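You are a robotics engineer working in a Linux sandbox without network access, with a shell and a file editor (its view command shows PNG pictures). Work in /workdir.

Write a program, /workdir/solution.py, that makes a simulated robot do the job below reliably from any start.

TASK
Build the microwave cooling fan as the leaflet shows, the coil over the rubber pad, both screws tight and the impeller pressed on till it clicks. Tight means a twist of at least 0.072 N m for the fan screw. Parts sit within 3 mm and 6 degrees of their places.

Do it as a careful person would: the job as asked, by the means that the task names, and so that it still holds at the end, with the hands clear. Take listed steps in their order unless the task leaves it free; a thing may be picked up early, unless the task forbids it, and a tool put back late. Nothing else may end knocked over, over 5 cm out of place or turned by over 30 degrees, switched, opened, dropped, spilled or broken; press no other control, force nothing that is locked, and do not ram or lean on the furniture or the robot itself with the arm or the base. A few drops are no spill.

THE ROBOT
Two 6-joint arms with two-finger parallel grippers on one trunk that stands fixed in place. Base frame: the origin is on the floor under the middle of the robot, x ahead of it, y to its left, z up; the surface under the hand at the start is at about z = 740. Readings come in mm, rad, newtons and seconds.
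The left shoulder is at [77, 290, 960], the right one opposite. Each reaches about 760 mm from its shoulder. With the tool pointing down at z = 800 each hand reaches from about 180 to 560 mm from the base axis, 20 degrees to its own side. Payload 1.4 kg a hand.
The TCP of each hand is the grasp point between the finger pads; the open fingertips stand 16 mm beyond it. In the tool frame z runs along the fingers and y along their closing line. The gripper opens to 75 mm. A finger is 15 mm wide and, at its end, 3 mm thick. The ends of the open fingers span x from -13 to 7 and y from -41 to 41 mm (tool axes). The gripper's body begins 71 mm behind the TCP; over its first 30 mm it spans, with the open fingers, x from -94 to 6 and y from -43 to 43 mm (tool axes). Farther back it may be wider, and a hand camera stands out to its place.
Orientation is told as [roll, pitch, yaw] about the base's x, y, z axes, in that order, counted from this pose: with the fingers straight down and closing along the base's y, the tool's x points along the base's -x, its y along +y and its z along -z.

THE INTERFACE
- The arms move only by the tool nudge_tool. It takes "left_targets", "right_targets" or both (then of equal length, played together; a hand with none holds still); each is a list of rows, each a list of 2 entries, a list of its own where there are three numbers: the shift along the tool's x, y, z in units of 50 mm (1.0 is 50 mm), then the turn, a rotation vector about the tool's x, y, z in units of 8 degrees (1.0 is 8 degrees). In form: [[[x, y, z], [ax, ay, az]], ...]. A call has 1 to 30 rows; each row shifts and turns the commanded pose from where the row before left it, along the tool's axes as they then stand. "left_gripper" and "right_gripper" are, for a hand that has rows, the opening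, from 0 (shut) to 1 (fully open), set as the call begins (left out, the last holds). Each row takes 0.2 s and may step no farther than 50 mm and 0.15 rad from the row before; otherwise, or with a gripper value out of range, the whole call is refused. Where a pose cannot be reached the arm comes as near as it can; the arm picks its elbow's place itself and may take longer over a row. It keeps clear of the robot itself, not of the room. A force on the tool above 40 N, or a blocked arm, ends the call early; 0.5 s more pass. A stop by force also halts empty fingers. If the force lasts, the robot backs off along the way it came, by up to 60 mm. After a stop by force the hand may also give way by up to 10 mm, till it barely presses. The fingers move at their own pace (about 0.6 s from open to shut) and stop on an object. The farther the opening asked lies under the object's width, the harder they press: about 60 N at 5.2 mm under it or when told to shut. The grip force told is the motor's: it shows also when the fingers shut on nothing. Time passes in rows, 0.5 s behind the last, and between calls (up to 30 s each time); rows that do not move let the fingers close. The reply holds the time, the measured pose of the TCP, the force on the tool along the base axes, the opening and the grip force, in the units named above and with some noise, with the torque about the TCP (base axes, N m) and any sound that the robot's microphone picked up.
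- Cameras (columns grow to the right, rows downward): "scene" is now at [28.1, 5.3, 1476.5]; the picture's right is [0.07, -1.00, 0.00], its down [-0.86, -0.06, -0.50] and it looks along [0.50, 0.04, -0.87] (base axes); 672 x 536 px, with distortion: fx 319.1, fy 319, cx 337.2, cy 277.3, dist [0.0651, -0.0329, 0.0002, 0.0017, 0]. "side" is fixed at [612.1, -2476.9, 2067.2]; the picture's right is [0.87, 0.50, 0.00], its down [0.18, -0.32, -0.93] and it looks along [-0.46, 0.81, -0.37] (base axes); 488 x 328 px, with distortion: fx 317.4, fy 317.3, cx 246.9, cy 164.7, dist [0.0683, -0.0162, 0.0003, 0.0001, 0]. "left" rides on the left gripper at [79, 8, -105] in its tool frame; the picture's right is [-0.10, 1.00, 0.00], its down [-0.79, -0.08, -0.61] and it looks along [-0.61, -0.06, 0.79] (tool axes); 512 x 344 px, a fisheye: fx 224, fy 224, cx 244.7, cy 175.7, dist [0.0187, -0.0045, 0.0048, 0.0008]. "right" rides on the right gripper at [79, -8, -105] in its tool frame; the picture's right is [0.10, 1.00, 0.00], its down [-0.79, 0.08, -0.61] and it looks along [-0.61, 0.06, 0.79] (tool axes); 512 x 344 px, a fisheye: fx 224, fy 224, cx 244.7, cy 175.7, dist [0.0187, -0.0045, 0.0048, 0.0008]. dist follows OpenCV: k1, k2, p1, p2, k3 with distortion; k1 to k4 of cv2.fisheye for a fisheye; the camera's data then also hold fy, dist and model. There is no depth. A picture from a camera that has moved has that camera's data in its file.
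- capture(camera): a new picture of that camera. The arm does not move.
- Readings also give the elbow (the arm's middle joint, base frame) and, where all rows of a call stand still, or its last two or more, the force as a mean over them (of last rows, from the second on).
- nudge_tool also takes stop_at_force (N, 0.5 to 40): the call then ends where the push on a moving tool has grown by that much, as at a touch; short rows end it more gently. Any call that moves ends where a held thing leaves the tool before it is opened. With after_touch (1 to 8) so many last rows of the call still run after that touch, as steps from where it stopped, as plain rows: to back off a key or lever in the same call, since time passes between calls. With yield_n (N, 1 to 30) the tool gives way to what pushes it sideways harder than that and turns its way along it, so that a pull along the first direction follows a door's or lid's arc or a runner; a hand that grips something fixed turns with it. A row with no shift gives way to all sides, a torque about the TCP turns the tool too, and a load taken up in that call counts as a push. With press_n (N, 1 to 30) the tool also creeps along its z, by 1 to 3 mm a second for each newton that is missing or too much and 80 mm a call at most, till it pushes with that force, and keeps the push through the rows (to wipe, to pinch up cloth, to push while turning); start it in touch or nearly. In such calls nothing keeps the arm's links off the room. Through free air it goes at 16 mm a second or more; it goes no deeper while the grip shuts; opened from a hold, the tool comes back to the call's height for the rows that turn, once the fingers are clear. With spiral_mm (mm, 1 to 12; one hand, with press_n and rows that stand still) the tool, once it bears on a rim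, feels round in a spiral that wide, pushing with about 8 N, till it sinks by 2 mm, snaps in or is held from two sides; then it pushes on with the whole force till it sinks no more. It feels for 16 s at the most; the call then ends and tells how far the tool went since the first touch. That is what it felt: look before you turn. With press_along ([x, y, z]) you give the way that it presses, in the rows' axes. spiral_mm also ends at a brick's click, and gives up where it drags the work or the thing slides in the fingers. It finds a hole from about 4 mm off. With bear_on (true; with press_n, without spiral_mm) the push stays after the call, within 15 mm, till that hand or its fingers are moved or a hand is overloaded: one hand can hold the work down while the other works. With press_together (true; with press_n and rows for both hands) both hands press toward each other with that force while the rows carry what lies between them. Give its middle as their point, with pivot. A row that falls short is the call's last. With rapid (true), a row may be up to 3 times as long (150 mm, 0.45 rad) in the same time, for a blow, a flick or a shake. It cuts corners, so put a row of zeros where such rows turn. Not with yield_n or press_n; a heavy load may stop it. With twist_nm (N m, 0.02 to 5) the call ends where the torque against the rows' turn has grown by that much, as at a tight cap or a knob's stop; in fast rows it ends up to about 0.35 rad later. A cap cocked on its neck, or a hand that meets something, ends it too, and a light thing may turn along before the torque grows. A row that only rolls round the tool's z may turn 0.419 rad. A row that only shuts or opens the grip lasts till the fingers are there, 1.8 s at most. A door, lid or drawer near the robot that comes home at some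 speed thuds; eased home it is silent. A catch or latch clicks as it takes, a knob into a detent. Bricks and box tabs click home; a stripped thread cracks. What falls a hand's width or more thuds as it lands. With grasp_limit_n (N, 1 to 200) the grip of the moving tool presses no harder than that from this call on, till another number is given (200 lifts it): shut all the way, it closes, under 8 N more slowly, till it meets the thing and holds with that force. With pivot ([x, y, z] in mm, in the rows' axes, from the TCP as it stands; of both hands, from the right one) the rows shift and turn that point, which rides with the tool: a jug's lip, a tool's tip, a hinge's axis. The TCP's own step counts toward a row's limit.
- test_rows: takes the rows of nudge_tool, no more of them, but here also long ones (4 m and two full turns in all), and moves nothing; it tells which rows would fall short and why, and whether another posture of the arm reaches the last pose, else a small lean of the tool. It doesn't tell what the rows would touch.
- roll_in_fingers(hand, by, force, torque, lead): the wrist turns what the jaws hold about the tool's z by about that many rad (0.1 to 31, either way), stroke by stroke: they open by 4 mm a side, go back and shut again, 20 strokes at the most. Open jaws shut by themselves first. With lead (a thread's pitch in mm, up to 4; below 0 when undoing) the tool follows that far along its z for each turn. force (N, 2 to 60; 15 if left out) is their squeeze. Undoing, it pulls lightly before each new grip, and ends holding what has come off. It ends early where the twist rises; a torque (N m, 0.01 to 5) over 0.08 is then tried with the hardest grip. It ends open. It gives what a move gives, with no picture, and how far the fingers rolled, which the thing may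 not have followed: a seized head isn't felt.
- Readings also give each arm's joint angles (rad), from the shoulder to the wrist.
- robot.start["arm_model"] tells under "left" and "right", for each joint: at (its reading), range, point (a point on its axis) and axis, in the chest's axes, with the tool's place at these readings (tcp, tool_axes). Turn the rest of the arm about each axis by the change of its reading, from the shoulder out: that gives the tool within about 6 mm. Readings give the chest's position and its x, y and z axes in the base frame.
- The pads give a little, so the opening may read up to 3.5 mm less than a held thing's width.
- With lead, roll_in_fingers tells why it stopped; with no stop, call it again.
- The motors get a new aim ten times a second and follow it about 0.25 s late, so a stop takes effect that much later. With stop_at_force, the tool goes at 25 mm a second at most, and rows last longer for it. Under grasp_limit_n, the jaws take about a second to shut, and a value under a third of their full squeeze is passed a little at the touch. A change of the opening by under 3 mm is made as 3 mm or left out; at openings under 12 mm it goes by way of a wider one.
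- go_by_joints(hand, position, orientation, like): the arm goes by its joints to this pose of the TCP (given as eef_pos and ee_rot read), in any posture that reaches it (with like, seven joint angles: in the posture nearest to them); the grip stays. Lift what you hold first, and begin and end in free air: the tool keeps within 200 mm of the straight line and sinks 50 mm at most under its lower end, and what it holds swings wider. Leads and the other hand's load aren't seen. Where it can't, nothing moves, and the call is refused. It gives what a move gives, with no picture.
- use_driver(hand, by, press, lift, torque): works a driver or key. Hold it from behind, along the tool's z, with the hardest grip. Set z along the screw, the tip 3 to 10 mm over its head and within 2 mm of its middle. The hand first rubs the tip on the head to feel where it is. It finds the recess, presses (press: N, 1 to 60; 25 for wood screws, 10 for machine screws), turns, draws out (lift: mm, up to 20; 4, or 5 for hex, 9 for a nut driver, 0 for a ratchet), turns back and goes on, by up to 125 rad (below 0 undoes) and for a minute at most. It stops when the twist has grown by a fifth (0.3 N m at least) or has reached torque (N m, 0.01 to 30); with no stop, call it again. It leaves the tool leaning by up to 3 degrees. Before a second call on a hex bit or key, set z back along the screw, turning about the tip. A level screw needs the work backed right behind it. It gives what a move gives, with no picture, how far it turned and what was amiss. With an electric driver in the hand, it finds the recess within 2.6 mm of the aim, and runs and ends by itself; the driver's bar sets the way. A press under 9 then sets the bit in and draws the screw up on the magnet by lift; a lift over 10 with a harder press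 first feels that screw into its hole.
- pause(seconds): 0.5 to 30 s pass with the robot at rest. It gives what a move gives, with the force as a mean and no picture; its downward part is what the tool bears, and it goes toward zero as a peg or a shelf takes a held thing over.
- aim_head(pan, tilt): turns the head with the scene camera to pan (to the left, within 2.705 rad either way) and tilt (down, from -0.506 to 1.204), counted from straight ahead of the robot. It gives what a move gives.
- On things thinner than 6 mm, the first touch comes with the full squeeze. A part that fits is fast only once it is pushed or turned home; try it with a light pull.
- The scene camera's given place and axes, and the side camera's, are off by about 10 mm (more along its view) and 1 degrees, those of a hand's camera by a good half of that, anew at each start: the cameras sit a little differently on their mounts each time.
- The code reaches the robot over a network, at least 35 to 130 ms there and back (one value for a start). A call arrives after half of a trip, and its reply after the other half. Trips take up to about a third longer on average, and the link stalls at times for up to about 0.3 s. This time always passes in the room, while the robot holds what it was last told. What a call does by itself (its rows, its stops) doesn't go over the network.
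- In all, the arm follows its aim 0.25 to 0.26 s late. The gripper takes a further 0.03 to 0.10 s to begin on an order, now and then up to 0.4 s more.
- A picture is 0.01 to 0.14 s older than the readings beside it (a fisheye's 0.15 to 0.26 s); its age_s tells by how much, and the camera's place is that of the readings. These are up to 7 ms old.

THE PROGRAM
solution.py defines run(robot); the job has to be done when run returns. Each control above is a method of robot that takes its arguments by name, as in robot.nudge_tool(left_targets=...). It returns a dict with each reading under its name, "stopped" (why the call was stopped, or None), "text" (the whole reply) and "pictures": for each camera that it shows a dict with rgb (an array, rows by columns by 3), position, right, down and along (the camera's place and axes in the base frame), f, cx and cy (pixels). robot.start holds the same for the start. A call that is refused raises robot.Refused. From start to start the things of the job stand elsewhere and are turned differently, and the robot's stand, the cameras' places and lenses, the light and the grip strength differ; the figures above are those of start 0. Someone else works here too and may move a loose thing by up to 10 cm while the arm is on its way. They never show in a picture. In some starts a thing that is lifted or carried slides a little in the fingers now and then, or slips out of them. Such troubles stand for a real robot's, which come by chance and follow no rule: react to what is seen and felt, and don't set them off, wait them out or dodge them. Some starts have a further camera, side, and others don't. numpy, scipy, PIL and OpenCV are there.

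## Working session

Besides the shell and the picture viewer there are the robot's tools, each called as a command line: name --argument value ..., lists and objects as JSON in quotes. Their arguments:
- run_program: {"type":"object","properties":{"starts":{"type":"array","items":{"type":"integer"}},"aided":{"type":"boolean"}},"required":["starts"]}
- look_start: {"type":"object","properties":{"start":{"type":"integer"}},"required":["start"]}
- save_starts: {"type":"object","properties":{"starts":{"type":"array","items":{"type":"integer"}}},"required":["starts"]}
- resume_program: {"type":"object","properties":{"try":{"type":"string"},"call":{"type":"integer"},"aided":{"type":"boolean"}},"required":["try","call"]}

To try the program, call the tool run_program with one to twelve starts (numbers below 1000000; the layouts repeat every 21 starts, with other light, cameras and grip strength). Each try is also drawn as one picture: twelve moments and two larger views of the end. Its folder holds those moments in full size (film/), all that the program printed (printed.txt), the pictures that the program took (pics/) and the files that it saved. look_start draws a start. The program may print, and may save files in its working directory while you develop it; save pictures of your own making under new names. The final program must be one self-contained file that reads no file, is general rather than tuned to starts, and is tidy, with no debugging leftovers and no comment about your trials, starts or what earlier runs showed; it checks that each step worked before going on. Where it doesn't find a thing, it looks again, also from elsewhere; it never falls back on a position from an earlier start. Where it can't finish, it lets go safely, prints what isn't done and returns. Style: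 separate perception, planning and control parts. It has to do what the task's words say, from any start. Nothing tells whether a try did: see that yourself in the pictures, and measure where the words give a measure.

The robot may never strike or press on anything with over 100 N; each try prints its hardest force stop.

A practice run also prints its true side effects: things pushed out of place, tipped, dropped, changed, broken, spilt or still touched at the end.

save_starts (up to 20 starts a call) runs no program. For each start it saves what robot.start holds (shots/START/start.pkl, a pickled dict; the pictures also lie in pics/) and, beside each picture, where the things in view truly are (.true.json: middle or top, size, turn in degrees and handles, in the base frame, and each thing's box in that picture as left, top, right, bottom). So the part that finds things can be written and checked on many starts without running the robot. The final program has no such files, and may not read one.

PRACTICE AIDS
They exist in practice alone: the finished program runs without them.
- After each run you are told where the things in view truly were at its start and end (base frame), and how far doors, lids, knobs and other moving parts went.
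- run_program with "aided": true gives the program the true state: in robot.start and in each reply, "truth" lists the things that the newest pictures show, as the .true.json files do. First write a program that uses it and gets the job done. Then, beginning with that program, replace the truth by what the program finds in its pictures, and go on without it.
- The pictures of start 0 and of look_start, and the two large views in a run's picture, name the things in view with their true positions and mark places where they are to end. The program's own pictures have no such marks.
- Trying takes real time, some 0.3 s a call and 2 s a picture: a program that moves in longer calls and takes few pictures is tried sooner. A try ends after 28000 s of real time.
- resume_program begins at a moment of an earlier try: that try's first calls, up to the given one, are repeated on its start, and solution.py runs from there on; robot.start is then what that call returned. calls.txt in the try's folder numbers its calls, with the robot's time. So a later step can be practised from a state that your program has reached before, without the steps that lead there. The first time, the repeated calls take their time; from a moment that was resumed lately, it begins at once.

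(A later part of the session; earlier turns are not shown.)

```bash
cd /workdir && cat src/50_plan.py src/55_swing.py
```

```text
# ======================================================================
# Planning: free space
# ======================================================================

class Relief:
    """The heights of all that stands on the bench, to keep the hands clear of it."""

    # Grades of clearance: the room (mm) round the fingers and round the hand's casing.
    GRADES = ((1.5, 5.0), (3.0, 8.0), (5.0, 12.0), (8.0, 16.0))
    PENALTY = np.array([np.inf, 3.0, 1.2, 0.3, 0.0])

    def __init__(self, things, clutter, vacated=None):
        self.heights = clutter.copy()
        for thing in things:
            points = apply(thing.frame, thing.part.shape.skin)
            np.maximum.at(self.heights, BENCH.cells(points), points[:, 2].astype(np.float32))
        if vacated is not None:
            footprint = np.zeros(BENCH.size, np.uint8)
            cells = BENCH.cells(apply(vacated.frame, vacated.part.shape.skin))
            footprint[cells] = 1
            self.heights[footprint > 0] = 0

    @lru_cache(maxsize=12)
    def widened(self, room):
        return cv2.dilate(self.heights, BENCH.disc(room + 0.6))

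    def clears(self, points, room):
        return (points[..., 2] > self.widened(room)[BENCH.cells(points)] + room / 4).all(-1)

    def grade(self, tools, opening):
        """From 0, where the hand would hit something, to 4, where it has ample room."""
        fingers, casing = apply(tools, Hand.finger_points(round(opening))), apply(tools, Hand.casing_points())
        above = casing[..., 2].min(-1) - TABLE_Z
        grades = sum(self.clears(fingers, near) & self.clears(casing, far) & (above > far) for near, far in self.GRADES)
        return grades * clear_of_trunk(casing)


def clear_of_trunk(points):
    return (points[..., 0] > np.where(np.abs(points[..., 1]) < 380, 112, 60)).all(-1)


SHOULDER = np.eye(6)[1]
FOLDED = (-0.14, 2.06, 1.12, np.pi / 2, 0.0)


def joint_line(start, end):
    return np.linspace(start, end, 3 + int(np.abs(end - start).max() / 0.05))


def straight(calibration, start, end):
    """Joint angles along a straight line of the hand, or None where it is out of reach."""
    twist = to_twist(inverse(start) @ end)
    shares = np.linspace(0, 1, 3 + int(max(norm(twist[:3]), 300 * norm(twist[3:])) / 8))
    path, margins = calibration.joints(np.array([blend(start, end, share) for share in shares]))
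    return path if margins.min() > 0.01 else None


def raised(calibration, tool, height):
    """The pose this much higher: straight up as far as that is in easy reach, and the rest by the shoulder."""
    shares = np.linspace(1, 0, 9)
    joints, margins = calibration.joints(np.array([moved(tool, share * height * UP) for share in shares]))
    k = np.argmax(margins >= min(margins[-1], 0.04))
    return calibration.tool(joints[k] + SHOULDER * (1 - shares[k]) * height / calibration.kinematics.jacobian(joints[k])[2, 1])


def plan_transit(calibration, relief, start, end, opening, load=None):
    """A way from one posture to another that keeps the hand, and the points of its load, over everything."""
    def is_free(path, grade, room):
        tools = calibration.tool(path)
        points = apply(tools, Hand.finger_points(round(opening))[::9] if load is None else load.points)
        return (calibration.kinematics.margin(path).min() > 0.01 and relief.grade(tools, opening).min() >= grade
                and relief.clears(points, room).all() and points[..., 2].min() > TABLE_Z + room)

    lifts = sorted(itertools.product((0.0, 0.08, 0.16, 0.28, 0.45), repeat=2), key=sum)
    folded = [np.r_[np.clip(q[0], -0.9, 0.9), FOLDED] for q in (start, end)]
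    for (grade, room), detour in itertools.product(((4, 14.0), (2, 8.0), (1, 2.0)), ([], folded)):
        for first, second in lifts:
            stops = [start, start - first * SHOULDER, *detour, end - second * SHOULDER, end]
            up, *across, down = (joint_line(*pair) for pair in zip(stops, stops[1:]))
            if is_free(np.vstack(across), grade, room) and (grade == 1 or is_free(np.vstack([up[1:], down[:-1]]), 1, 2.0)):
                return np.vstack([up, *across, down])
    raise Failed("there is no free way for the arm")


def plan_view(arm, target, relief, distance, earlier=()):
    """A posture in which the camera looks at the target, as unlike the earlier postures as may be; or None."""
    tools = (turn(2, HEADINGS)[:, None] @ turn(1, np.arange(-1.0, 0.4, 0.15)) @ TOOL_DOWN).reshape(-1, 4, 4)
    sight = unit(np.array([-0.2, 0.0, 1.0]))
    tools[:, :3, 3] = target - apply(tools, arm.calibration.mount[:3, 3] + distance * sight)
    joints, margins = arm.calibration.joints(tools)
    costs = 2 + 2 * (tools[:, 2, :3] @ sight) + 0.1 * norm(joints - arm.joints) + 0.03 / np.maximum(margins, 0.01)
    if len(earlier):
        costs -= np.minimum(norm((joints[:, None] - earlier) * (2, 1, 1, 1, 1, 0.5)).min(1), 1.5)
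    usable = (margins > 0.08) & (Hand.lowest(tools, Hand.FULL_OPENING) > TABLE_Z + 35)
    if usable.any():
        usable[usable] = relief.grade(moved(tools[usable], -20 * UP), Hand.FULL_OPENING) == 4
    return joints[usable][costs[usable].argmin()] if usable.any() else None


# ======================================================================
# Planning: grasps
# ======================================================================

@dataclass
class Grasp:
    """How a hand takes a thing: the thing's pose in the tool's frame, and how wide the fingers come."""

    arm: object
    thing: Thing
    grip: Grip
    in_hand: np.ndarray
    on_table: bool = False
    askew: float = 0.0
    opening: float = 0.0
    cost: float = 0.0

    @property
    def tool(self):
        return self.thing.frame @ inverse(self.in_hand)


@dataclass
class Transfer:
    """A grasp and the pose to which it brings the thing: into its slot, or to a better place on the table."""

    grasp: Grasp
    goal: np.ndarray
    cost: float
    relay: bool = False


PITCHES = np.r_[-0.8, -0.76, np.arange(-0.7, 0.75, 0.1)]
PICK_HOVER = 32.0
PLACE_HOVER = 20.0
RELEASE_ROOM = 7.0
HANDY_SPOT = np.array([340.0, 0.0])


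def closing_lines(frame, grip):
    if grip.axis is not None:
        lines = frame[:3, grip.axis] * np.array([[1], [-1]])
    elif abs(frame[2, 2]) > 0.9:
        lines = np.c_[np.cos(HEADINGS), np.sin(HEADINGS)] @ frame[:3, :2].T
    else:
        lines = unit(np.cross(UP, frame[:3, 2])) * np.array([[1], [-1]])
    return lines[np.abs(lines[:, 2]) < 0.45]


def list_grasps(arm, thing, rough):
    grasps = []
    for grip in thing.part.grips:
        for askew, line in itertools.product(lattice(0.25, grip.swivel * rough)[:, 0], closing_lines(thing.frame, grip)):
            line = apply(turn(2, askew), line)
            down = unit(line * line[2] - UP)
            point = thing.middle if askew else apply(thing.frame, grip.point)
            tools = pose(np.c_[np.cross(line, down), line, down], point) @ turn(1, PITCHES) @ shift(*-Hand.PAD)
            depths = TABLE_Z - Hand.lowest(tools, grip.width)
            grasps += [Grasp(arm, thing, grip, inverse(moved(tool, depth * UP * (depth > -2))) @ thing.frame, depth > -2, askew)
                       for tool, depth in zip(tools, depths)]
    return grasps


def posture_cost(arm, tools, rise):
    """What speaks against these poses of the hand, each with the line above it; infinite if out of reach."""
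    joints, margins = arm.calibration.joints(tools)
    above, margins_above = arm.calibration.joints(moved(tools, rise * UP))
    margins = np.minimum(margins, margins_above)
    tilt = np.arccos(np.clip(-tools[..., 2, 2], -1, 1))
    stretch = np.maximum(1 - np.minimum(arm.kinematics.bend(joints), arm.kinematics.bend(above)) / 0.7, 0)
    return np.where(margins > 0.025, 0.04 / np.maximum(margins, 0.025) + tilt ** 2 + 1.5 * stretch ** 2, np.inf), joints


def usable_grasps(arm, thing, relief, rough=False):
    """The grasps that this arm reaches, each with the opening that leaves most room."""
    usable = []
    for (grip, askew), group in itertools.groupby(list_grasps(arm, thing, rough), lambda grasp: (grasp.grip, grasp.askew)):
        grasps = list(group)
        tools = thing.frame @ inverse(np.array([grasp.in_hand for grasp in grasps]))
        costs = posture_cost(arm, tools, PICK_HOVER)[0] + grip.cost + abs(askew)
        near = np.flatnonzero(np.isfinite(costs))
        if len(near):
            openings = np.minimum(grip.width + np.array([22, 15, 10]) + 20 * min(abs(askew), 0.6), Hand.FULL_OPENING)
            penalties = np.array([Relief.PENALTY[relief.grade(moved(tools[near], 2 * UP), opening)] for opening in openings])
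            usable += [replace(grasps[i], opening=openings[each.argmin()], cost=costs[i] + each.min())
                       for i, each in zip(near, penalties.T) if np.isfinite(each.min())]
    return usable


def plan_transfer(grasps, goals, relief, rise, goal_costs=0.0, precise=False):
    """The best pair of a grasp, all being by one arm, and a goal pose of the thing; or None."""
    if not grasps:
        return None
    tools = goals @ inverse(np.array([grasp.in_hand for grasp in grasps]))[:, None]
    costs, joints = posture_cost(grasps[0].arm, tools, rise)
    costs += np.array([grasp.cost for grasp in grasps])[:, None] + goal_costs
    costs += 0.6 * precise * np.cos(joints[..., 5]) ** 2
    widths = np.array([grasp.grip.width for grasp in grasps])
    best = Transfer(None, None, np.inf)
    order = np.argsort(costs, axis=None)[:3000]
    for batch in np.array_split(order, 1 + len(order) // 100):
        rows, columns = np.unravel_index(batch, costs.shape)
        totals = costs[rows, columns]
        if not totals[0] < best.cost:
            break
        for width in set(widths[rows[np.isfinite(totals)]]):
            same = (widths[rows] == width) & np.isfinite(totals)
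            opening = min(width + RELEASE_ROOM, Hand.FULL_OPENING)
            totals[same] += Relief.PENALTY[relief.grade(moved(tools[rows[same], columns[same]], 4 * UP), opening)]
        k = totals.argmin()
        if totals[k] < best.cost:
            best = Transfer(grasps[rows[k]], goals[columns[k]], totals[k])
    return best if best.grasp else None


def plan_fitting(grasps, slot, bench, relief):
    """The best way to bring a thing straight into its slot, or None."""
    angles = np.arange(0, 2 * np.pi - 0.01, slot.part.period) if slot.part.keyed else HEADINGS
    rise = bench.top + PLACE_HOVER - slot.seat
    return plan_transfer(grasps, bench.base.frame @ slot.frame @ turn(2, angles), relief, rise, precise=True)


def free_spots(bench, relief, radius, count):
    """Roomy places on the bare table that both arms reach well."""
    centres = BENCH.centres()
    room = depth_inside(bench.bare & (relief.heights == 0)) - radius
    costs = norm(centres - HANDY_SPOT) / 120 - np.minimum(room, 45) / 15 + 100 * (room < 12)
    spots = []
    for _ in range(count):
        spots.append(centres[np.unravel_index(costs.argmin(), costs.shape)])
        costs[norm(centres - spots[-1]) < 110] = np.inf
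    return spots


def plan_relay(grasp_sets, arms, bench, relief, slot):
    """The best way to set a thing down where it is easier to bring into its slot, or None."""
    part, goals, goal_costs = slot.part, [], []
    is_round = not part.keyed and lean(part.rest) < 1
    for spot in free_spots(bench, relief, part.shape.ball[1], 2):
        for index, yaw in enumerate(HEADINGS):
            thing = Thing(part, planar(0, 0, yaw) @ part.rest)
            thing.frame = moved(thing.frame, np.r_[spot - thing.middle[:2], 0])
            if index == 0 or not is_round:
                onward = cheapest(plan_fitting(usable_grasps(arm, thing, relief), slot, bench, relief) for arm in arms)
            goals.append(thing.frame)
            goal_costs.append(onward.cost if onward else 12.0)
    best = cheapest(plan_transfer(grasps, np.array(goals), relief, PICK_HOVER, np.array(goal_costs)) for grasps in grasp_sets)
    return best and replace(best, relay=True, cost=0.5 * best.cost + 1.5)


def plan_fetch(arms, bench, slot):
    """The best next move toward filling a slot, or None."""
    things, options = [thing for thing in bench.loose if thing.part is slot.part], []
    for lenient, relay in itertools.product((False, True), repeat=2):
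        for thing in things:
            relief = bench.relief(thing, lenient)
            sets = [usable_grasps(arm, thing, relief, rough=relay) for arm in arms]
            best = (plan_relay(sets, arms, bench, relief, slot) if relay and any(sets) else
                    cheapest(plan_fitting(grasps, slot, bench, relief) for grasps in sets))
            options.append(best and replace(best, cost=best.cost + lenient))
        if cheapest(options) and cheapest(options).cost < 2.2 + 1.5 * relay + lenient:
            break
    return cheapest(options)


def cheapest(transfers):
    return min(filter(None, transfers), key=lambda transfer: transfer.cost, default=None)


def least_seen(arm, bench, pictures):
    """The place on this arm's side of the bench where one more picture adds most."""
    centres = BENCH.centres()
    sharpness = np.sqrt(BENCH.fuse(pictures, [picture.clear for picture in pictures], BARE, 1)[1])
    table = (cv2.blur(bench.bare.astype(np.float32), (41, 41)) > 0.4) & (norm(centres - bench.base.middle[:2]) < 440)
    own = table & (centres[..., 1] * np.sign(arm.kinematics.root[1]) > -20)
    gain = cv2.blur(own * np.maximum(1 - sharpness, 0) ** 2, (111, 111))
    gain[~own | (norm(centres - arm.kinematics.root[:2]) > 640)] = 0
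    return np.r_[centres[np.unravel_index(gain.argmax(), gain.shape)], TABLE_Z]


# ======================================================================
# Planning: turning a screw with the wrist
# ======================================================================

SCREW_PAD = np.array([2.5, 0.0, 14.0])
SCREW_OPENING = 15.5
SCREW_HEAD = 4.5


@dataclass
class Swing:
    """A posture round a screw, and the range of the last joint over which the wrist alone can turn it."""

    arm: object
    joints: np.ndarray
    rolls: np.ndarray
    cost: float


def wrist_path(arm, joints, axis, rolls):
    """Postures that differ in the wrist alone, one for each roll, and keep the pads on a vertical axis."""
    path = np.tile(joints, (len(rolls), 1))
    path[:, 5] = rolls
    for _ in range(5):
        pads = apply(arm.calibration.tool(path), SCREW_PAD)
        effects = arm.kinematics.jacobian(path, pads)[:, :2, 3:5]
        path[:, 3:5] += np.linalg.solve(effects, (axis - pads)[:, :2, None])[..., 0]
    return path


def plan_swing(arm, foot, obstacles, relief):
    """The best strokes round a screw that stands on this spot, among these points of the assembly; or None."""
    outward = foot - arm.kinematics.root
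    facing = turn(2, np.arctan2(outward[1], outward[0]))
    upright = turn(1, -np.arctan2(Kinematics.HAND[0] + SCREW_PAD[0], Kinematics.HAND[2] + SCREW_PAD[2])) @ TOOL_DOWN
    rolls, swings = np.arange(-1.95, 2.0, 0.1), []
    for forward, sideways in itertools.product(np.arange(-0.12, 0.33, 0.06), (-0.08, 0, 0.08)):
        tool = shift(*foot + 3 * UP) @ facing @ turn(1, -forward) @ turn(0, sideways) @ upright @ shift(*-SCREW_PAD)
        joints, margin = arm.calibration.joints(tool)
        if min(margin, arm.calibration.joints(moved(tool, 18 * UP))[1]) < 0.025:
            continue
        path = wrist_path(arm, joints, foot, rolls)
        tools = arm.calibration.tool(path)
        lowest = Hand.lowest(tools, SCREW_OPENING)
        highest = apply(tools, [(SCREW_PAD[0], y, Hand.TIP + Hand.SKIN) for y in (-4.3, 4.3)])[..., 2].max(-1)
        tools[:, 2, 3] += foot[2] - lowest
        room = Hand.shape(SCREW_OPENING).distance(apply(inverse(tools), obstacles)).min(-1)
        usable = (room > 0.3) & (arm.kinematics.margin(path) > 0.02) & (relief.grade(moved(tools, 35 * UP), SCREW_OPENING) > 0)
        stretch = max(1 - arm.kinematics.bend(joints) / 0.6, 0)
        for first, last in itertools.combinations(range(len(rolls)), 2):
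            window = slice(first, last + 1)
            if 5 <= last - first <= 18 and usable[window].all():
                cover = SCREW_HEAD - highest[window].max() + lowest[window].min()
                cost = (15 / (last - first) + 0.8 * max(3.2 - cover, 0) ** 2 + stretch ** 2
                        + 0.25 * max(2.5 - room[window].min(), 0) ** 2)
                swings.append(Swing(arm, path[(first + last) // 2], rolls[window], cost))
                swings[-1].info=(forward,sideways,cover,room[window].min(),arm.kinematics.bend(joints)) #DBG
    return cheapest(swings)


def plan_screwing(arms, bench, screw):
    """The best way to turn a screw that stands in its place in the assembly, or None."""
    others = [thing for thing, built in zip(bench.assembly[1:], bench.built) if built is not screw]
    foot = apply(bench.base.frame, np.r_[screw.frame[:2, 3], BRIDGE_TOP])
    points = np.vstack([apply(thing.frame, thing.part.shape.skin) for thing in others])
    obstacles = points[points[:, 2] > foot[2] + 1.5][::3]
    return cheapest(plan_swing(arm, foot, obstacles, bench.relief()) for arm in arms)
```

```bash
cd /workdir && cat src/60_arm.py src/70_scout.py
```

```text
# ======================================================================
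# Control: the arm
# ======================================================================

class Slack:
    """Learns how far each joint's command has to lead the joint: friction, sag and the load's weight."""

    STIFFNESS = np.array([80.0, 80.0, 80.0, 10.0, 10.0, 10.0])
    NOISE = np.array([2.5, 4.0, 5.0, 4.0, 2.0, 2.0]) * 1e-3

    def __init__(self, kinematics):
        self.kinematics = kinematics
        self.state = np.r_[0, -4, -2, 0, 0, 0, 10, 27, 18, 22, 20, 19, 0] * 1e-3
        self.covariance = np.diag(np.r_[1.5, 4, 4, 3, 2, 2, 1.5, 3, 3, 3, 2, 2, 0] ** 2 * 1e-6)

    def _terms(self, q, sense):
        weight = 9.81e-3 * self.kinematics.jacobian(q)[2] / self.STIFFNESS
        friction = np.ones(6)
        friction[1] += 0.06 * (self.kinematics.gravity_torques(q)[1] - 8)
        return np.c_[np.eye(6), np.diag(sense * friction), weight]

    def lead(self, q, sense=0.0):
        return self._terms(q, sense) @ self.state

    def friction(self, q):
        return self.lead(q, np.ones(6)) - self.lead(q)

    def learn(self, q, sense, lead):
        terms = self._terms(q, sense)[sense != 0]
        if len(terms):
            self.covariance[:6, :6] += np.diag((0.15 * self.NOISE) ** 2)
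            spread = terms @ self.covariance @ terms.T + np.diag(self.NOISE[sense != 0] ** 2)
            bound = 2.5 * np.sqrt(np.diag(spread))
            gain = self.covariance @ terms.T @ np.linalg.inv(spread)
            self.state = self.state + gain @ np.clip(lead[sense != 0] - terms @ self.state, -bound, bound)
            self.covariance = self.covariance - gain @ terms @ self.covariance

    def carry(self, mass):
        self.state[12] = mass
        self.covariance[12] = self.covariance[:, 12] = 0
        self.covariance[12, 12] = (0.3 * mass) ** 2


class Arm:
    """Moves one hand along paths of true poses."""

    ROW_MM, ROW_RAD, MOST_ROWS = 50.0, np.radians(8), 30
    LONGEST_MM, LONGEST_RAD = 48.0, 0.145
    SMALLEST_MOVE = 0.002
    TRIM_NOISE = np.array([0, 0, 0, 4.0, 1.8, 3.0]) * 1e-3
    LASH = np.array([1.5, 0.01, 0.01, 0.5, 0.8, 0.7]) * 1e-3
    WIND_UP = np.array([0.15, 0.05, 0.06, 0.06, 0.08, 0.07])

    def __init__(self, robot, side):
        self.robot, self.side = robot, side
        self.kinematics = Kinematics(side, robot.start)
        self.slack = Slack(self.kinematics)
        self.trim_lead, self.trims = np.array([0, 0, 0, 2.5, -1.3, -5.0]) * 1e-3, np.zeros(6)
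        self.in_step = False
        self.heard = ""
        self.load = None
        self.aim = self._pose_in(robot.start)
        self.motors, self.sense = self.kinematics.solve(self.aim)[0], np.zeros(6)
        self._read(robot.start)
        view = robot.start["pictures"][side]
        axes = Rotation.from_matrix(np.array([view["right"], view["down"], view["along"]]).T).as_matrix()
        self.calibration = Calibration(self.kinematics, inverse(self.aim) @ pose(axes, view["position"]))

    @property
    def tool(self):
        return self.calibration.tool(self.joints)

    def _pose_in(self, reply):
        axes = Rotation.from_euler("xyz", reply[self.side + "_ee_rot"]).as_matrix()
        return pose(axes, reply[self.side + "_eef_pos"]) @ TOOL_DOWN

    def _read(self, reply):
        self.reply = reply
        self.opening = reply[self.side + "_gripper_width"]
        self.squeeze = reply[self.side + "_gripper_force"]
        angles = self.kinematics.own_angles(np.array(reply[self.side + "_joint angles"])[Kinematics.REAL_JOINTS])
        motors = self.kinematics.refine(angles, self._pose_in(reply))
        self.sense = np.clip(self.sense + (motors - self.motors) / self.LASH, -1, 1)
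        self.motors = motors
        strain = np.clip(self.kinematics.solve(self.aim)[0] - motors, -0.08, 0.08)
        self.joints = motors - self.LASH * self.sense - self.WIND_UP * strain

    def photograph(self):
        return Picture(self.robot.capture(camera=self.side)["pictures"][self.side], self)

    def rows(self, aims, stretch):
        rows = []
        for aim in aims:
            twist = to_twist(inverse(self.aim) @ aim)
            count = int(max(norm(twist[:3]) / self.LONGEST_MM, norm(twist[3:]) / self.LONGEST_RAD) / stretch) + 1
            for stop in [blend(self.aim, aim, (i + 1) / count) for i in range(count)]:
                twist = to_twist(inverse(self.aim) @ stop)
                rows.append([(twist[:3] / self.ROW_MM).tolist(), (twist[3:] / self.ROW_RAD).tolist()])
                self.aim = stop
        return rows

    def command(self, joint_rows, opening=None, **options):
        """Sends joint commands, one for each row."""
        rows = self.rows(self.kinematics.forward(np.array(joint_rows)), 3 if options.get("rapid") else 1)
        if opening is not None:
            options[self.side + "_gripper"] = float(np.clip(opening / Hand.FULL_OPENING, 0, 1))
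        for first in range(0, len(rows), self.MOST_ROWS):
            reply = self.robot.nudge_tool(**{self.side + "_targets": rows[first:first + self.MOST_ROWS]}, **options)
            self.heard += reply["text"]
            if reply["stopped"] or "out of reach" in reply["text"]:
                self.aim, self.in_step = self._pose_in(reply), False
                self._read(reply)
                raise Failed(f"the {self.side} arm was stopped: {reply['stopped'] or 'out of reach'}")
            self._read(reply)
            if self.load and self.opening < self.load.least_opening:
                raise Failed(f"the {self.load.part.name} has slipped from the fingers")

    def resynchronise(self):
        """Gives an absolute command, so that the commanded pose is known. The hand must be in free air."""
        if not self.in_step:
            aim = self.kinematics.forward(self.joints)
            angles = Rotation.from_matrix((aim @ TOOL_DOWN)[:3, :3]).as_euler("xyz")
            reply = self.robot.go_by_joints(hand=self.side, position=aim[:3, 3].tolist(), orientation=angles.tolist())
            self.aim, self.in_step = aim, True
            self._read(reply)

    def _timed(self, path, speed):
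        """Joint positions along a path, one for each row, slower toward both its ends."""
        tools = self.kinematics.forward(path)
        turns = norm(rotation_vector(tools[:-1, :3, :3].swapaxes(1, 2) @ tools[1:, :3, :3]))
        along = np.r_[0, np.cumsum(np.maximum(norm(np.diff(tools[:, :3, 3], axis=0)), 330 * turns))]
        marks = np.linspace(0, along[-1], 200)
        speeds = np.minimum(speed, np.minimum(45 + 3.5 * marks, 18 + 4 * marks[::-1]))
        times = np.r_[0, np.cumsum(np.diff(marks) / speeds[1:])]
        stops = np.interp(np.linspace(0, times[-1], 2 + int(times[-1] / 0.2))[1:], times, marks)
        return np.stack([np.interp(stops, along, angles) for angles in path.T], -1)

    def follow(self, path, speed=225.0, press=0.0, free=True, wait=0, **options):
        """Follows a path of joint angles, leading each joint by its friction.

        The hand first waits for some rows, and at the end the shoulder pushes on downward by press (mm).
        """
        reached, sense, travelled = self.joints, np.zeros(6), np.zeros(6)
        commands = []
        for q in self._timed(np.vstack([reached, path]), speed):
            way = np.where(np.abs(q - reached) > self.SMALLEST_MOVE, np.sign(q - reached), sense)
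            step = np.where(way * (q - reached) > 0, q - reached, 0)
            reached, travelled, sense = reached + step, np.where(way == sense, travelled, 0) + step, way
            commands.append(reached + self.slack.lead(q, sense))
        first = np.sign(np.round((commands[0] - self.joints - self.slack.lead(self.joints)) / 0.01))
        start = [self.joints + self.slack.lead(self.joints, share * first) for share in [0.0] * wait + [0.7]]
        end = [commands[-1], commands[-1], reached + self.slack.lead(reached)]
        if press:
            end = [commands[-1], commands[-1] + self._lowering(press / 2)] + [self._pressing(reached, press)] * 2
        self.command(start + commands + end, **options)
        if free and not press and self.kinematics.bend(reached) > 0.45:
            self.slack.learn(reached, sense * (np.abs(travelled) > 0.012), commands[-1] - self.joints)

    def line_to(self, goal, start=None):
        path = straight(self.calibration, self.tool if start is None else start, goal)
        if path is None:
            raise Failed(f"the {self.side} arm cannot reach along that line")
        return path

    def glide(self, *goals, speed=120.0, **options):
        """Goes in straight lines through these poses."""
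        self.follow(np.vstack([self.line_to(goal, start) for start, goal in zip((None, *goals), goals)]), speed, **options)

    def land(self, *goals, speed=80.0, tolerance=3.5):
        """Glides, and comes anew from a little higher while it ends too far off."""
        for _ in range(3):
            self.glide(*goals, speed=speed)
            error = apply(self.tool, Hand.PAD) - apply(goals[-1], Hand.PAD)
            say('     land', now(), error) #DBG
            if norm(error) < tolerance:
                return
            self.rise(10 - min(error[2], 5))
            goals, tolerance = [moved(goals[-1], -0.5 * np.clip(error, -4, 4))], tolerance + 1.5

    def sweep(self, path, press=0.0, wait=0, **options):
        """Turns the wrist quickly along a path, after waiting some rows. The shoulder may press down meanwhile."""
        stops = np.vstack([self.joints, path[(len(path) - 1) % 2::2]])
        steps = np.diff(stops, axis=0) * (0, 0, 0, 1, 1, 1)
        senses = np.clip(steps / self.SMALLEST_MOVE, -1, 1) + SHOULDER * bool(press)
        rows = [q + self.slack.lead(q, sense) + self._lowering(press) for q, sense in zip(stops[1:], senses)]
        resting = [q + self.slack.lead(q) for q in stops[[0, -1]]]
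        self.command([resting[0]] * wait + rows + [rows[-1], resting[1]], rapid=True, **options)

    def grip(self, opening, **options):
        """Shuts or opens the fingers, the arm's command staying as it is."""
        self.command([self.kinematics.solve(self.aim)[0]], opening, **options)

    def take(self, load):
        self.load = load
        self.slack.carry(load.part.mass)

    def release(self, opening):
        self.load = None
        self.slack.carry(0.0)
        self.grip(min(opening, Hand.FULL_OPENING), grasp_limit_n=200)

    def rise(self, height, speed=120.0):
        """Goes straight up, or by the shoulder where that is out of reach."""
        path = straight(self.calibration, self.tool, raised(self.calibration, self.tool, height))
        self.follow(joint_line(self.joints, self.joints - self._lowering(height)) if path is None else path, speed, free=False)

    def _lowering(self, depth):
        """The turn of the shoulder that lowers the hand by this much."""
        return SHOULDER * depth / -self.kinematics.jacobian(self.joints)[2, 1]

    def _yielding(self, q, force):
        """How far the joints give under a force that the fingertips exert."""
        return self.kinematics.jacobian(q, apply(self.kinematics.forward(q), Hand.PAD))[:3].T @ force * 1e-3 / Slack.STIFFNESS

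    def _pressing(self, q, depth):
        """The command that presses down by the shoulder while friction keeps the other joints still."""
        lowering = self._lowering(depth)
        braced = self._yielding(q, -UP)
        bound = 0.6 * self.slack.friction(q)
        return q + self.slack.lead(q, SHOULDER) + lowering + np.clip(braced * lowering[1] / braced[1], -bound, bound) * (1 - SHOULDER)

    def _lowered_to(self, point, height):
        """The joint angles at which the shoulder alone has brought a point of the hand to this height."""
        q = self.joints
        for _ in range(3):
            place = apply(self.calibration.tool(q), point)
            q = q + SHOULDER * (height - place[2]) / self.kinematics.jacobian(q, place)[2, 1]
        return q

    def hover_for(self, goal, gap):
        """The pose from which the shoulder alone lowers the hand to the goal."""
        q, _ = self.calibration.joints(goal)
        return self.calibration.tool(q + SHOULDER * gap / self.kinematics.jacobian(q)[2, 1])

    def trim(self, goal, point, tolerance, span=0.0, tries=3, level=False):
        """Corrects with the wrist where a point of the hand will come down, or where it is if it stays level.

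        The span (mm) weighs the hand's turn. Returns how far (mm) it still misses.
        """
        target = apply(goal, point)
        weights = np.array([1, 1, 0, 9, 9, span])
        for attempt in range(tries + 1):
            q = self.joints if level else self._lowered_to(point, target[2])
            tool = self.calibration.tool(q)
            error = weights * np.r_[target - apply(tool, point), rotation_vector(goal[:3, :3] @ tool[:3, :3].T)]
            miss = norm(error[[0, 1, 5]])
            if miss < tolerance * (1 + 0.25 * attempt) or attempt == tries:
                return miss
            effects = self.kinematics.jacobian(q, target)
            effects = weights[:, None] * (effects - (not level) * np.outer(effects[:, 1], effects[2] / effects[2, 1]))
            steps = [np.linalg.solve(e.T @ e + np.diag([1, 1, 1, 1, 1, 60.0]), e.T @ error)
                     for e in (effects * np.r_[0, 0, 0, used] for used in itertools.product((0, 1), repeat=3))]
            self._step_wrist(min(steps[1:], key=lambda step: norm(error - effects @ step) ** 2 + 60 * step[5] ** 2
                                 + (norm(effects.T) ** 2) @ (self.TRIM_NOISE * (step != 0)) ** 2))

    def _step_wrist(self, step):
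        """Lands wrist joints finely: each backs off, and then comes to its goal from the same side as ever."""
        q, used = self.joints, 1.0 * (step != 0)
        back = q + step - 0.018 * used + self.slack.lead(q, -used)
        stroke = q + step + self.slack.lead(q, used) + self.trim_lead * used
        self.command([back] * (2 if np.abs(step).max() < 0.03 else 3) + [stroke] * 3 + [q + step + self.slack.lead(q)])
        say('     wrist', now(), self.side, (step*1e3).round()[3:], 'short', ((q+step-self.joints)*used*1e3).round(1)[3:], 'lead', ((self.trim_lead+self.slack.lead(q,used))*1e3).round()[3:]) #DBG
        self.trims += used
        self.trim_lead += used * np.clip(q + step - self.joints, -0.012, 0.012) / np.clip(self.trims + 0.5, 1, 4)

    def dip(self, point, height, press):
        """Lowers a point of the hand to this height by the shoulder alone, and presses on by some mm."""
        q, end = self.joints, self._pressing(self._lowered_to(point, height), press)
        start = q + self.slack.lead(q, SHOULDER)
        self.command([start + share * (end - start) for share in (0.15, 0.45, 0.75, 1, 1)])

    def rub(self, strength=3.0):
        """Keeps pressing while it pushes sideways all round, ever harder, till the part finds its guide."""
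        pressing = self.kinematics.solve(self.aim)[0]
        angles, forces = np.arange(14) * 1.87, np.linspace(1.2, strength, 14)
        self.command([pressing + self._yielding(self.joints, force * np.array([np.cos(a), np.sin(a), 0])) * (1, 0, 1, 1, 1, 6)
                      for a, force in zip(angles, forces)] + [pressing])

    def push(self, force, rows=5):
        """Presses straight down with this force (N)."""
        q, start = self.joints, self.kinematics.solve(self.aim)[0]
        yielding = self._yielding(q, -force * UP)
        end = q + self.slack.lead(q, np.clip(yielding / self.slack.friction(q), -1, 1) * (SHOULDER + 0.5 * (1 - SHOULDER))) + yielding
        self.command(np.linspace(start, end, rows + 1)[1:])

    def ease(self, rows=2):
        """Takes the strain off the arm where it is."""
        self.command(np.linspace(self.kinematics.solve(self.aim)[0], self.joints + self.slack.lead(self.joints), rows + 1)[1:])


# ======================================================================
# Control: moving about and looking round
# ======================================================================

class Crew:
    """The two arms at the bench. One works while the other waits at its side."""

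    # Poses of the left hand (x, y, yaw, pitch), high and near the robot; the right hand's are mirrored.
    WAITING = (255, 470, 0.5, 0.0)
    FIRST_VIEWS = ((300, 400, 0, -0.55), (320, 270, -0.5, -0.35), (290, 240, 0, 0.1), (330, 110, 0, -0.55),
                   (300, 40, -0.9, 0), (275, 300, 0, -0.1), WAITING)
    HEIGHT = 950.0

    def __init__(self, robot):
        self.arms = [Arm(robot, side) for side in SIDES]
        self.bench = Bench()
        self.pictures = []
        self.working = None

    def posture(self, arm, x, y, yaw, pitch):
        side = np.sign(arm.kinematics.root[1])
        return arm.calibration.joints(tool_pose((x, side * y, self.HEIGHT), side * yaw, pitch))[0]

    def travel(self, arm, joints, opening=None):
        """Brings an arm to a posture, over all that stands on the bench."""
        if self.working not in (None, arm):
            self.withdraw()
        self.working = arm
        arm.resynchronise()
        widest = max(opening or 0, arm.opening)
        arm.follow(plan_transit(arm.calibration, self.bench.relief(), arm.joints, joints, widest, arm.load), opening=opening)

    def approach(self, arm, tool, opening=None):
        joints, margin = arm.calibration.joints(tool)
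        if margin < 0.01:
            raise Failed(f"the {arm.side} arm does not reach there")
        self.travel(arm, joints, opening)

    def withdraw(self):
        if self.working:
            self.travel(self.working, self.posture(self.working, *self.WAITING))
            self.working = None

    def view(self, arm, target, distance, earlier=()):
        """A picture of a place, in a list; the list is empty if this arm cannot look there."""
        postures = np.array([picture.joints for picture in earlier if picture.arm is arm])
        joints = plan_view(arm, target, self.bench.relief(), distance, postures)
        if joints is None:
            return []
        self.travel(arm, joints, Hand.FULL_OPENING)
        return [arm.photograph()]

    def views(self, target, distances):
        """Pictures of a place from several sides, by the working arm or else by the other."""
        pictures = []
        for arm in sorted(self.arms, key=lambda arm: arm is not self.working):
            for distance in distances[len(pictures):]:
                pictures += self.view(arm, target, distance, pictures)
        return pictures

    def wake(self):
        """Brings both arms to their sides, and finds how their cameras sit."""
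        for arm in self.arms:
            arm.resynchronise()
            arm.follow(joint_line(arm.joints, self.posture(arm, *self.WAITING)), opening=Hand.FULL_OPENING)
            wide = arm.photograph()
            arm.grip(35)
            arm.calibration.find_mount([wide, arm.photograph()])

    def glance(self):
        """Finds the base and the leaflet from near the robot, before any hand goes out over the bench."""
        for arm in self.arms:
            pictures = []
            for view in self.FIRST_VIEWS:
                arm.follow(joint_line(arm.joints, self.posture(arm, *view)), opening=Hand.FULL_OPENING)
                pictures.append(arm.photograph())
            arm.calibration.find_tint(pictures)
            self.pictures += pictures
        self.bench.find_base(self.pictures)
        self.bench.refine(self.pictures, 16)
        self.bench.clutter, self.bench.bare = map_clutter(self.pictures, self.bench.things)
        self.bench.clutter[self.bench.clutter > TABLE_Z + 25] += 55

    def tour(self):
        """Looks at the base from many postures, which calibrates the arms, and over the whole bench."""
        for arm in self.arms:
            pictures = []
            for distance in (290, 330, 270, 310):
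                pictures += self.view(arm, self.bench.base.middle, distance, pictures)
            self.pictures += pictures
            for _ in range(3):
                self.pictures += self.view(arm, least_seen(arm, self.bench, self.pictures), 290)
        self.bench.refine(self.pictures, 8)
        self.bench.survey(self.pictures)
        self.bench.refine(self.pictures, 2)
        self.bench.clutter, self.bench.bare = map_clutter(self.pictures, self.bench.things)

    def seek(self, part, near=None):
        """Looks for a missing part: round a place, then in the first pictures, then afresh all over the bench."""
        bench, wanted = self.bench, self.bench.missing(part)
        if near is not None:
            bench.find(part, self.views(np.r_[near[:2], TABLE_Z], (280, 250)), Chart.around(near, 140))
        if bench.missing(part) == wanted:
            bench.find(part, self.pictures, ignored=bench.vacated)
        if bench.missing(part) == wanted:
            pictures = []
            for arm in sorted(self.arms, key=lambda arm: arm is not self.working):
                for _ in range(5):
                    pictures += self.view(arm, least_seen(arm, bench, pictures), 270)
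            bench.find(part, pictures)
```

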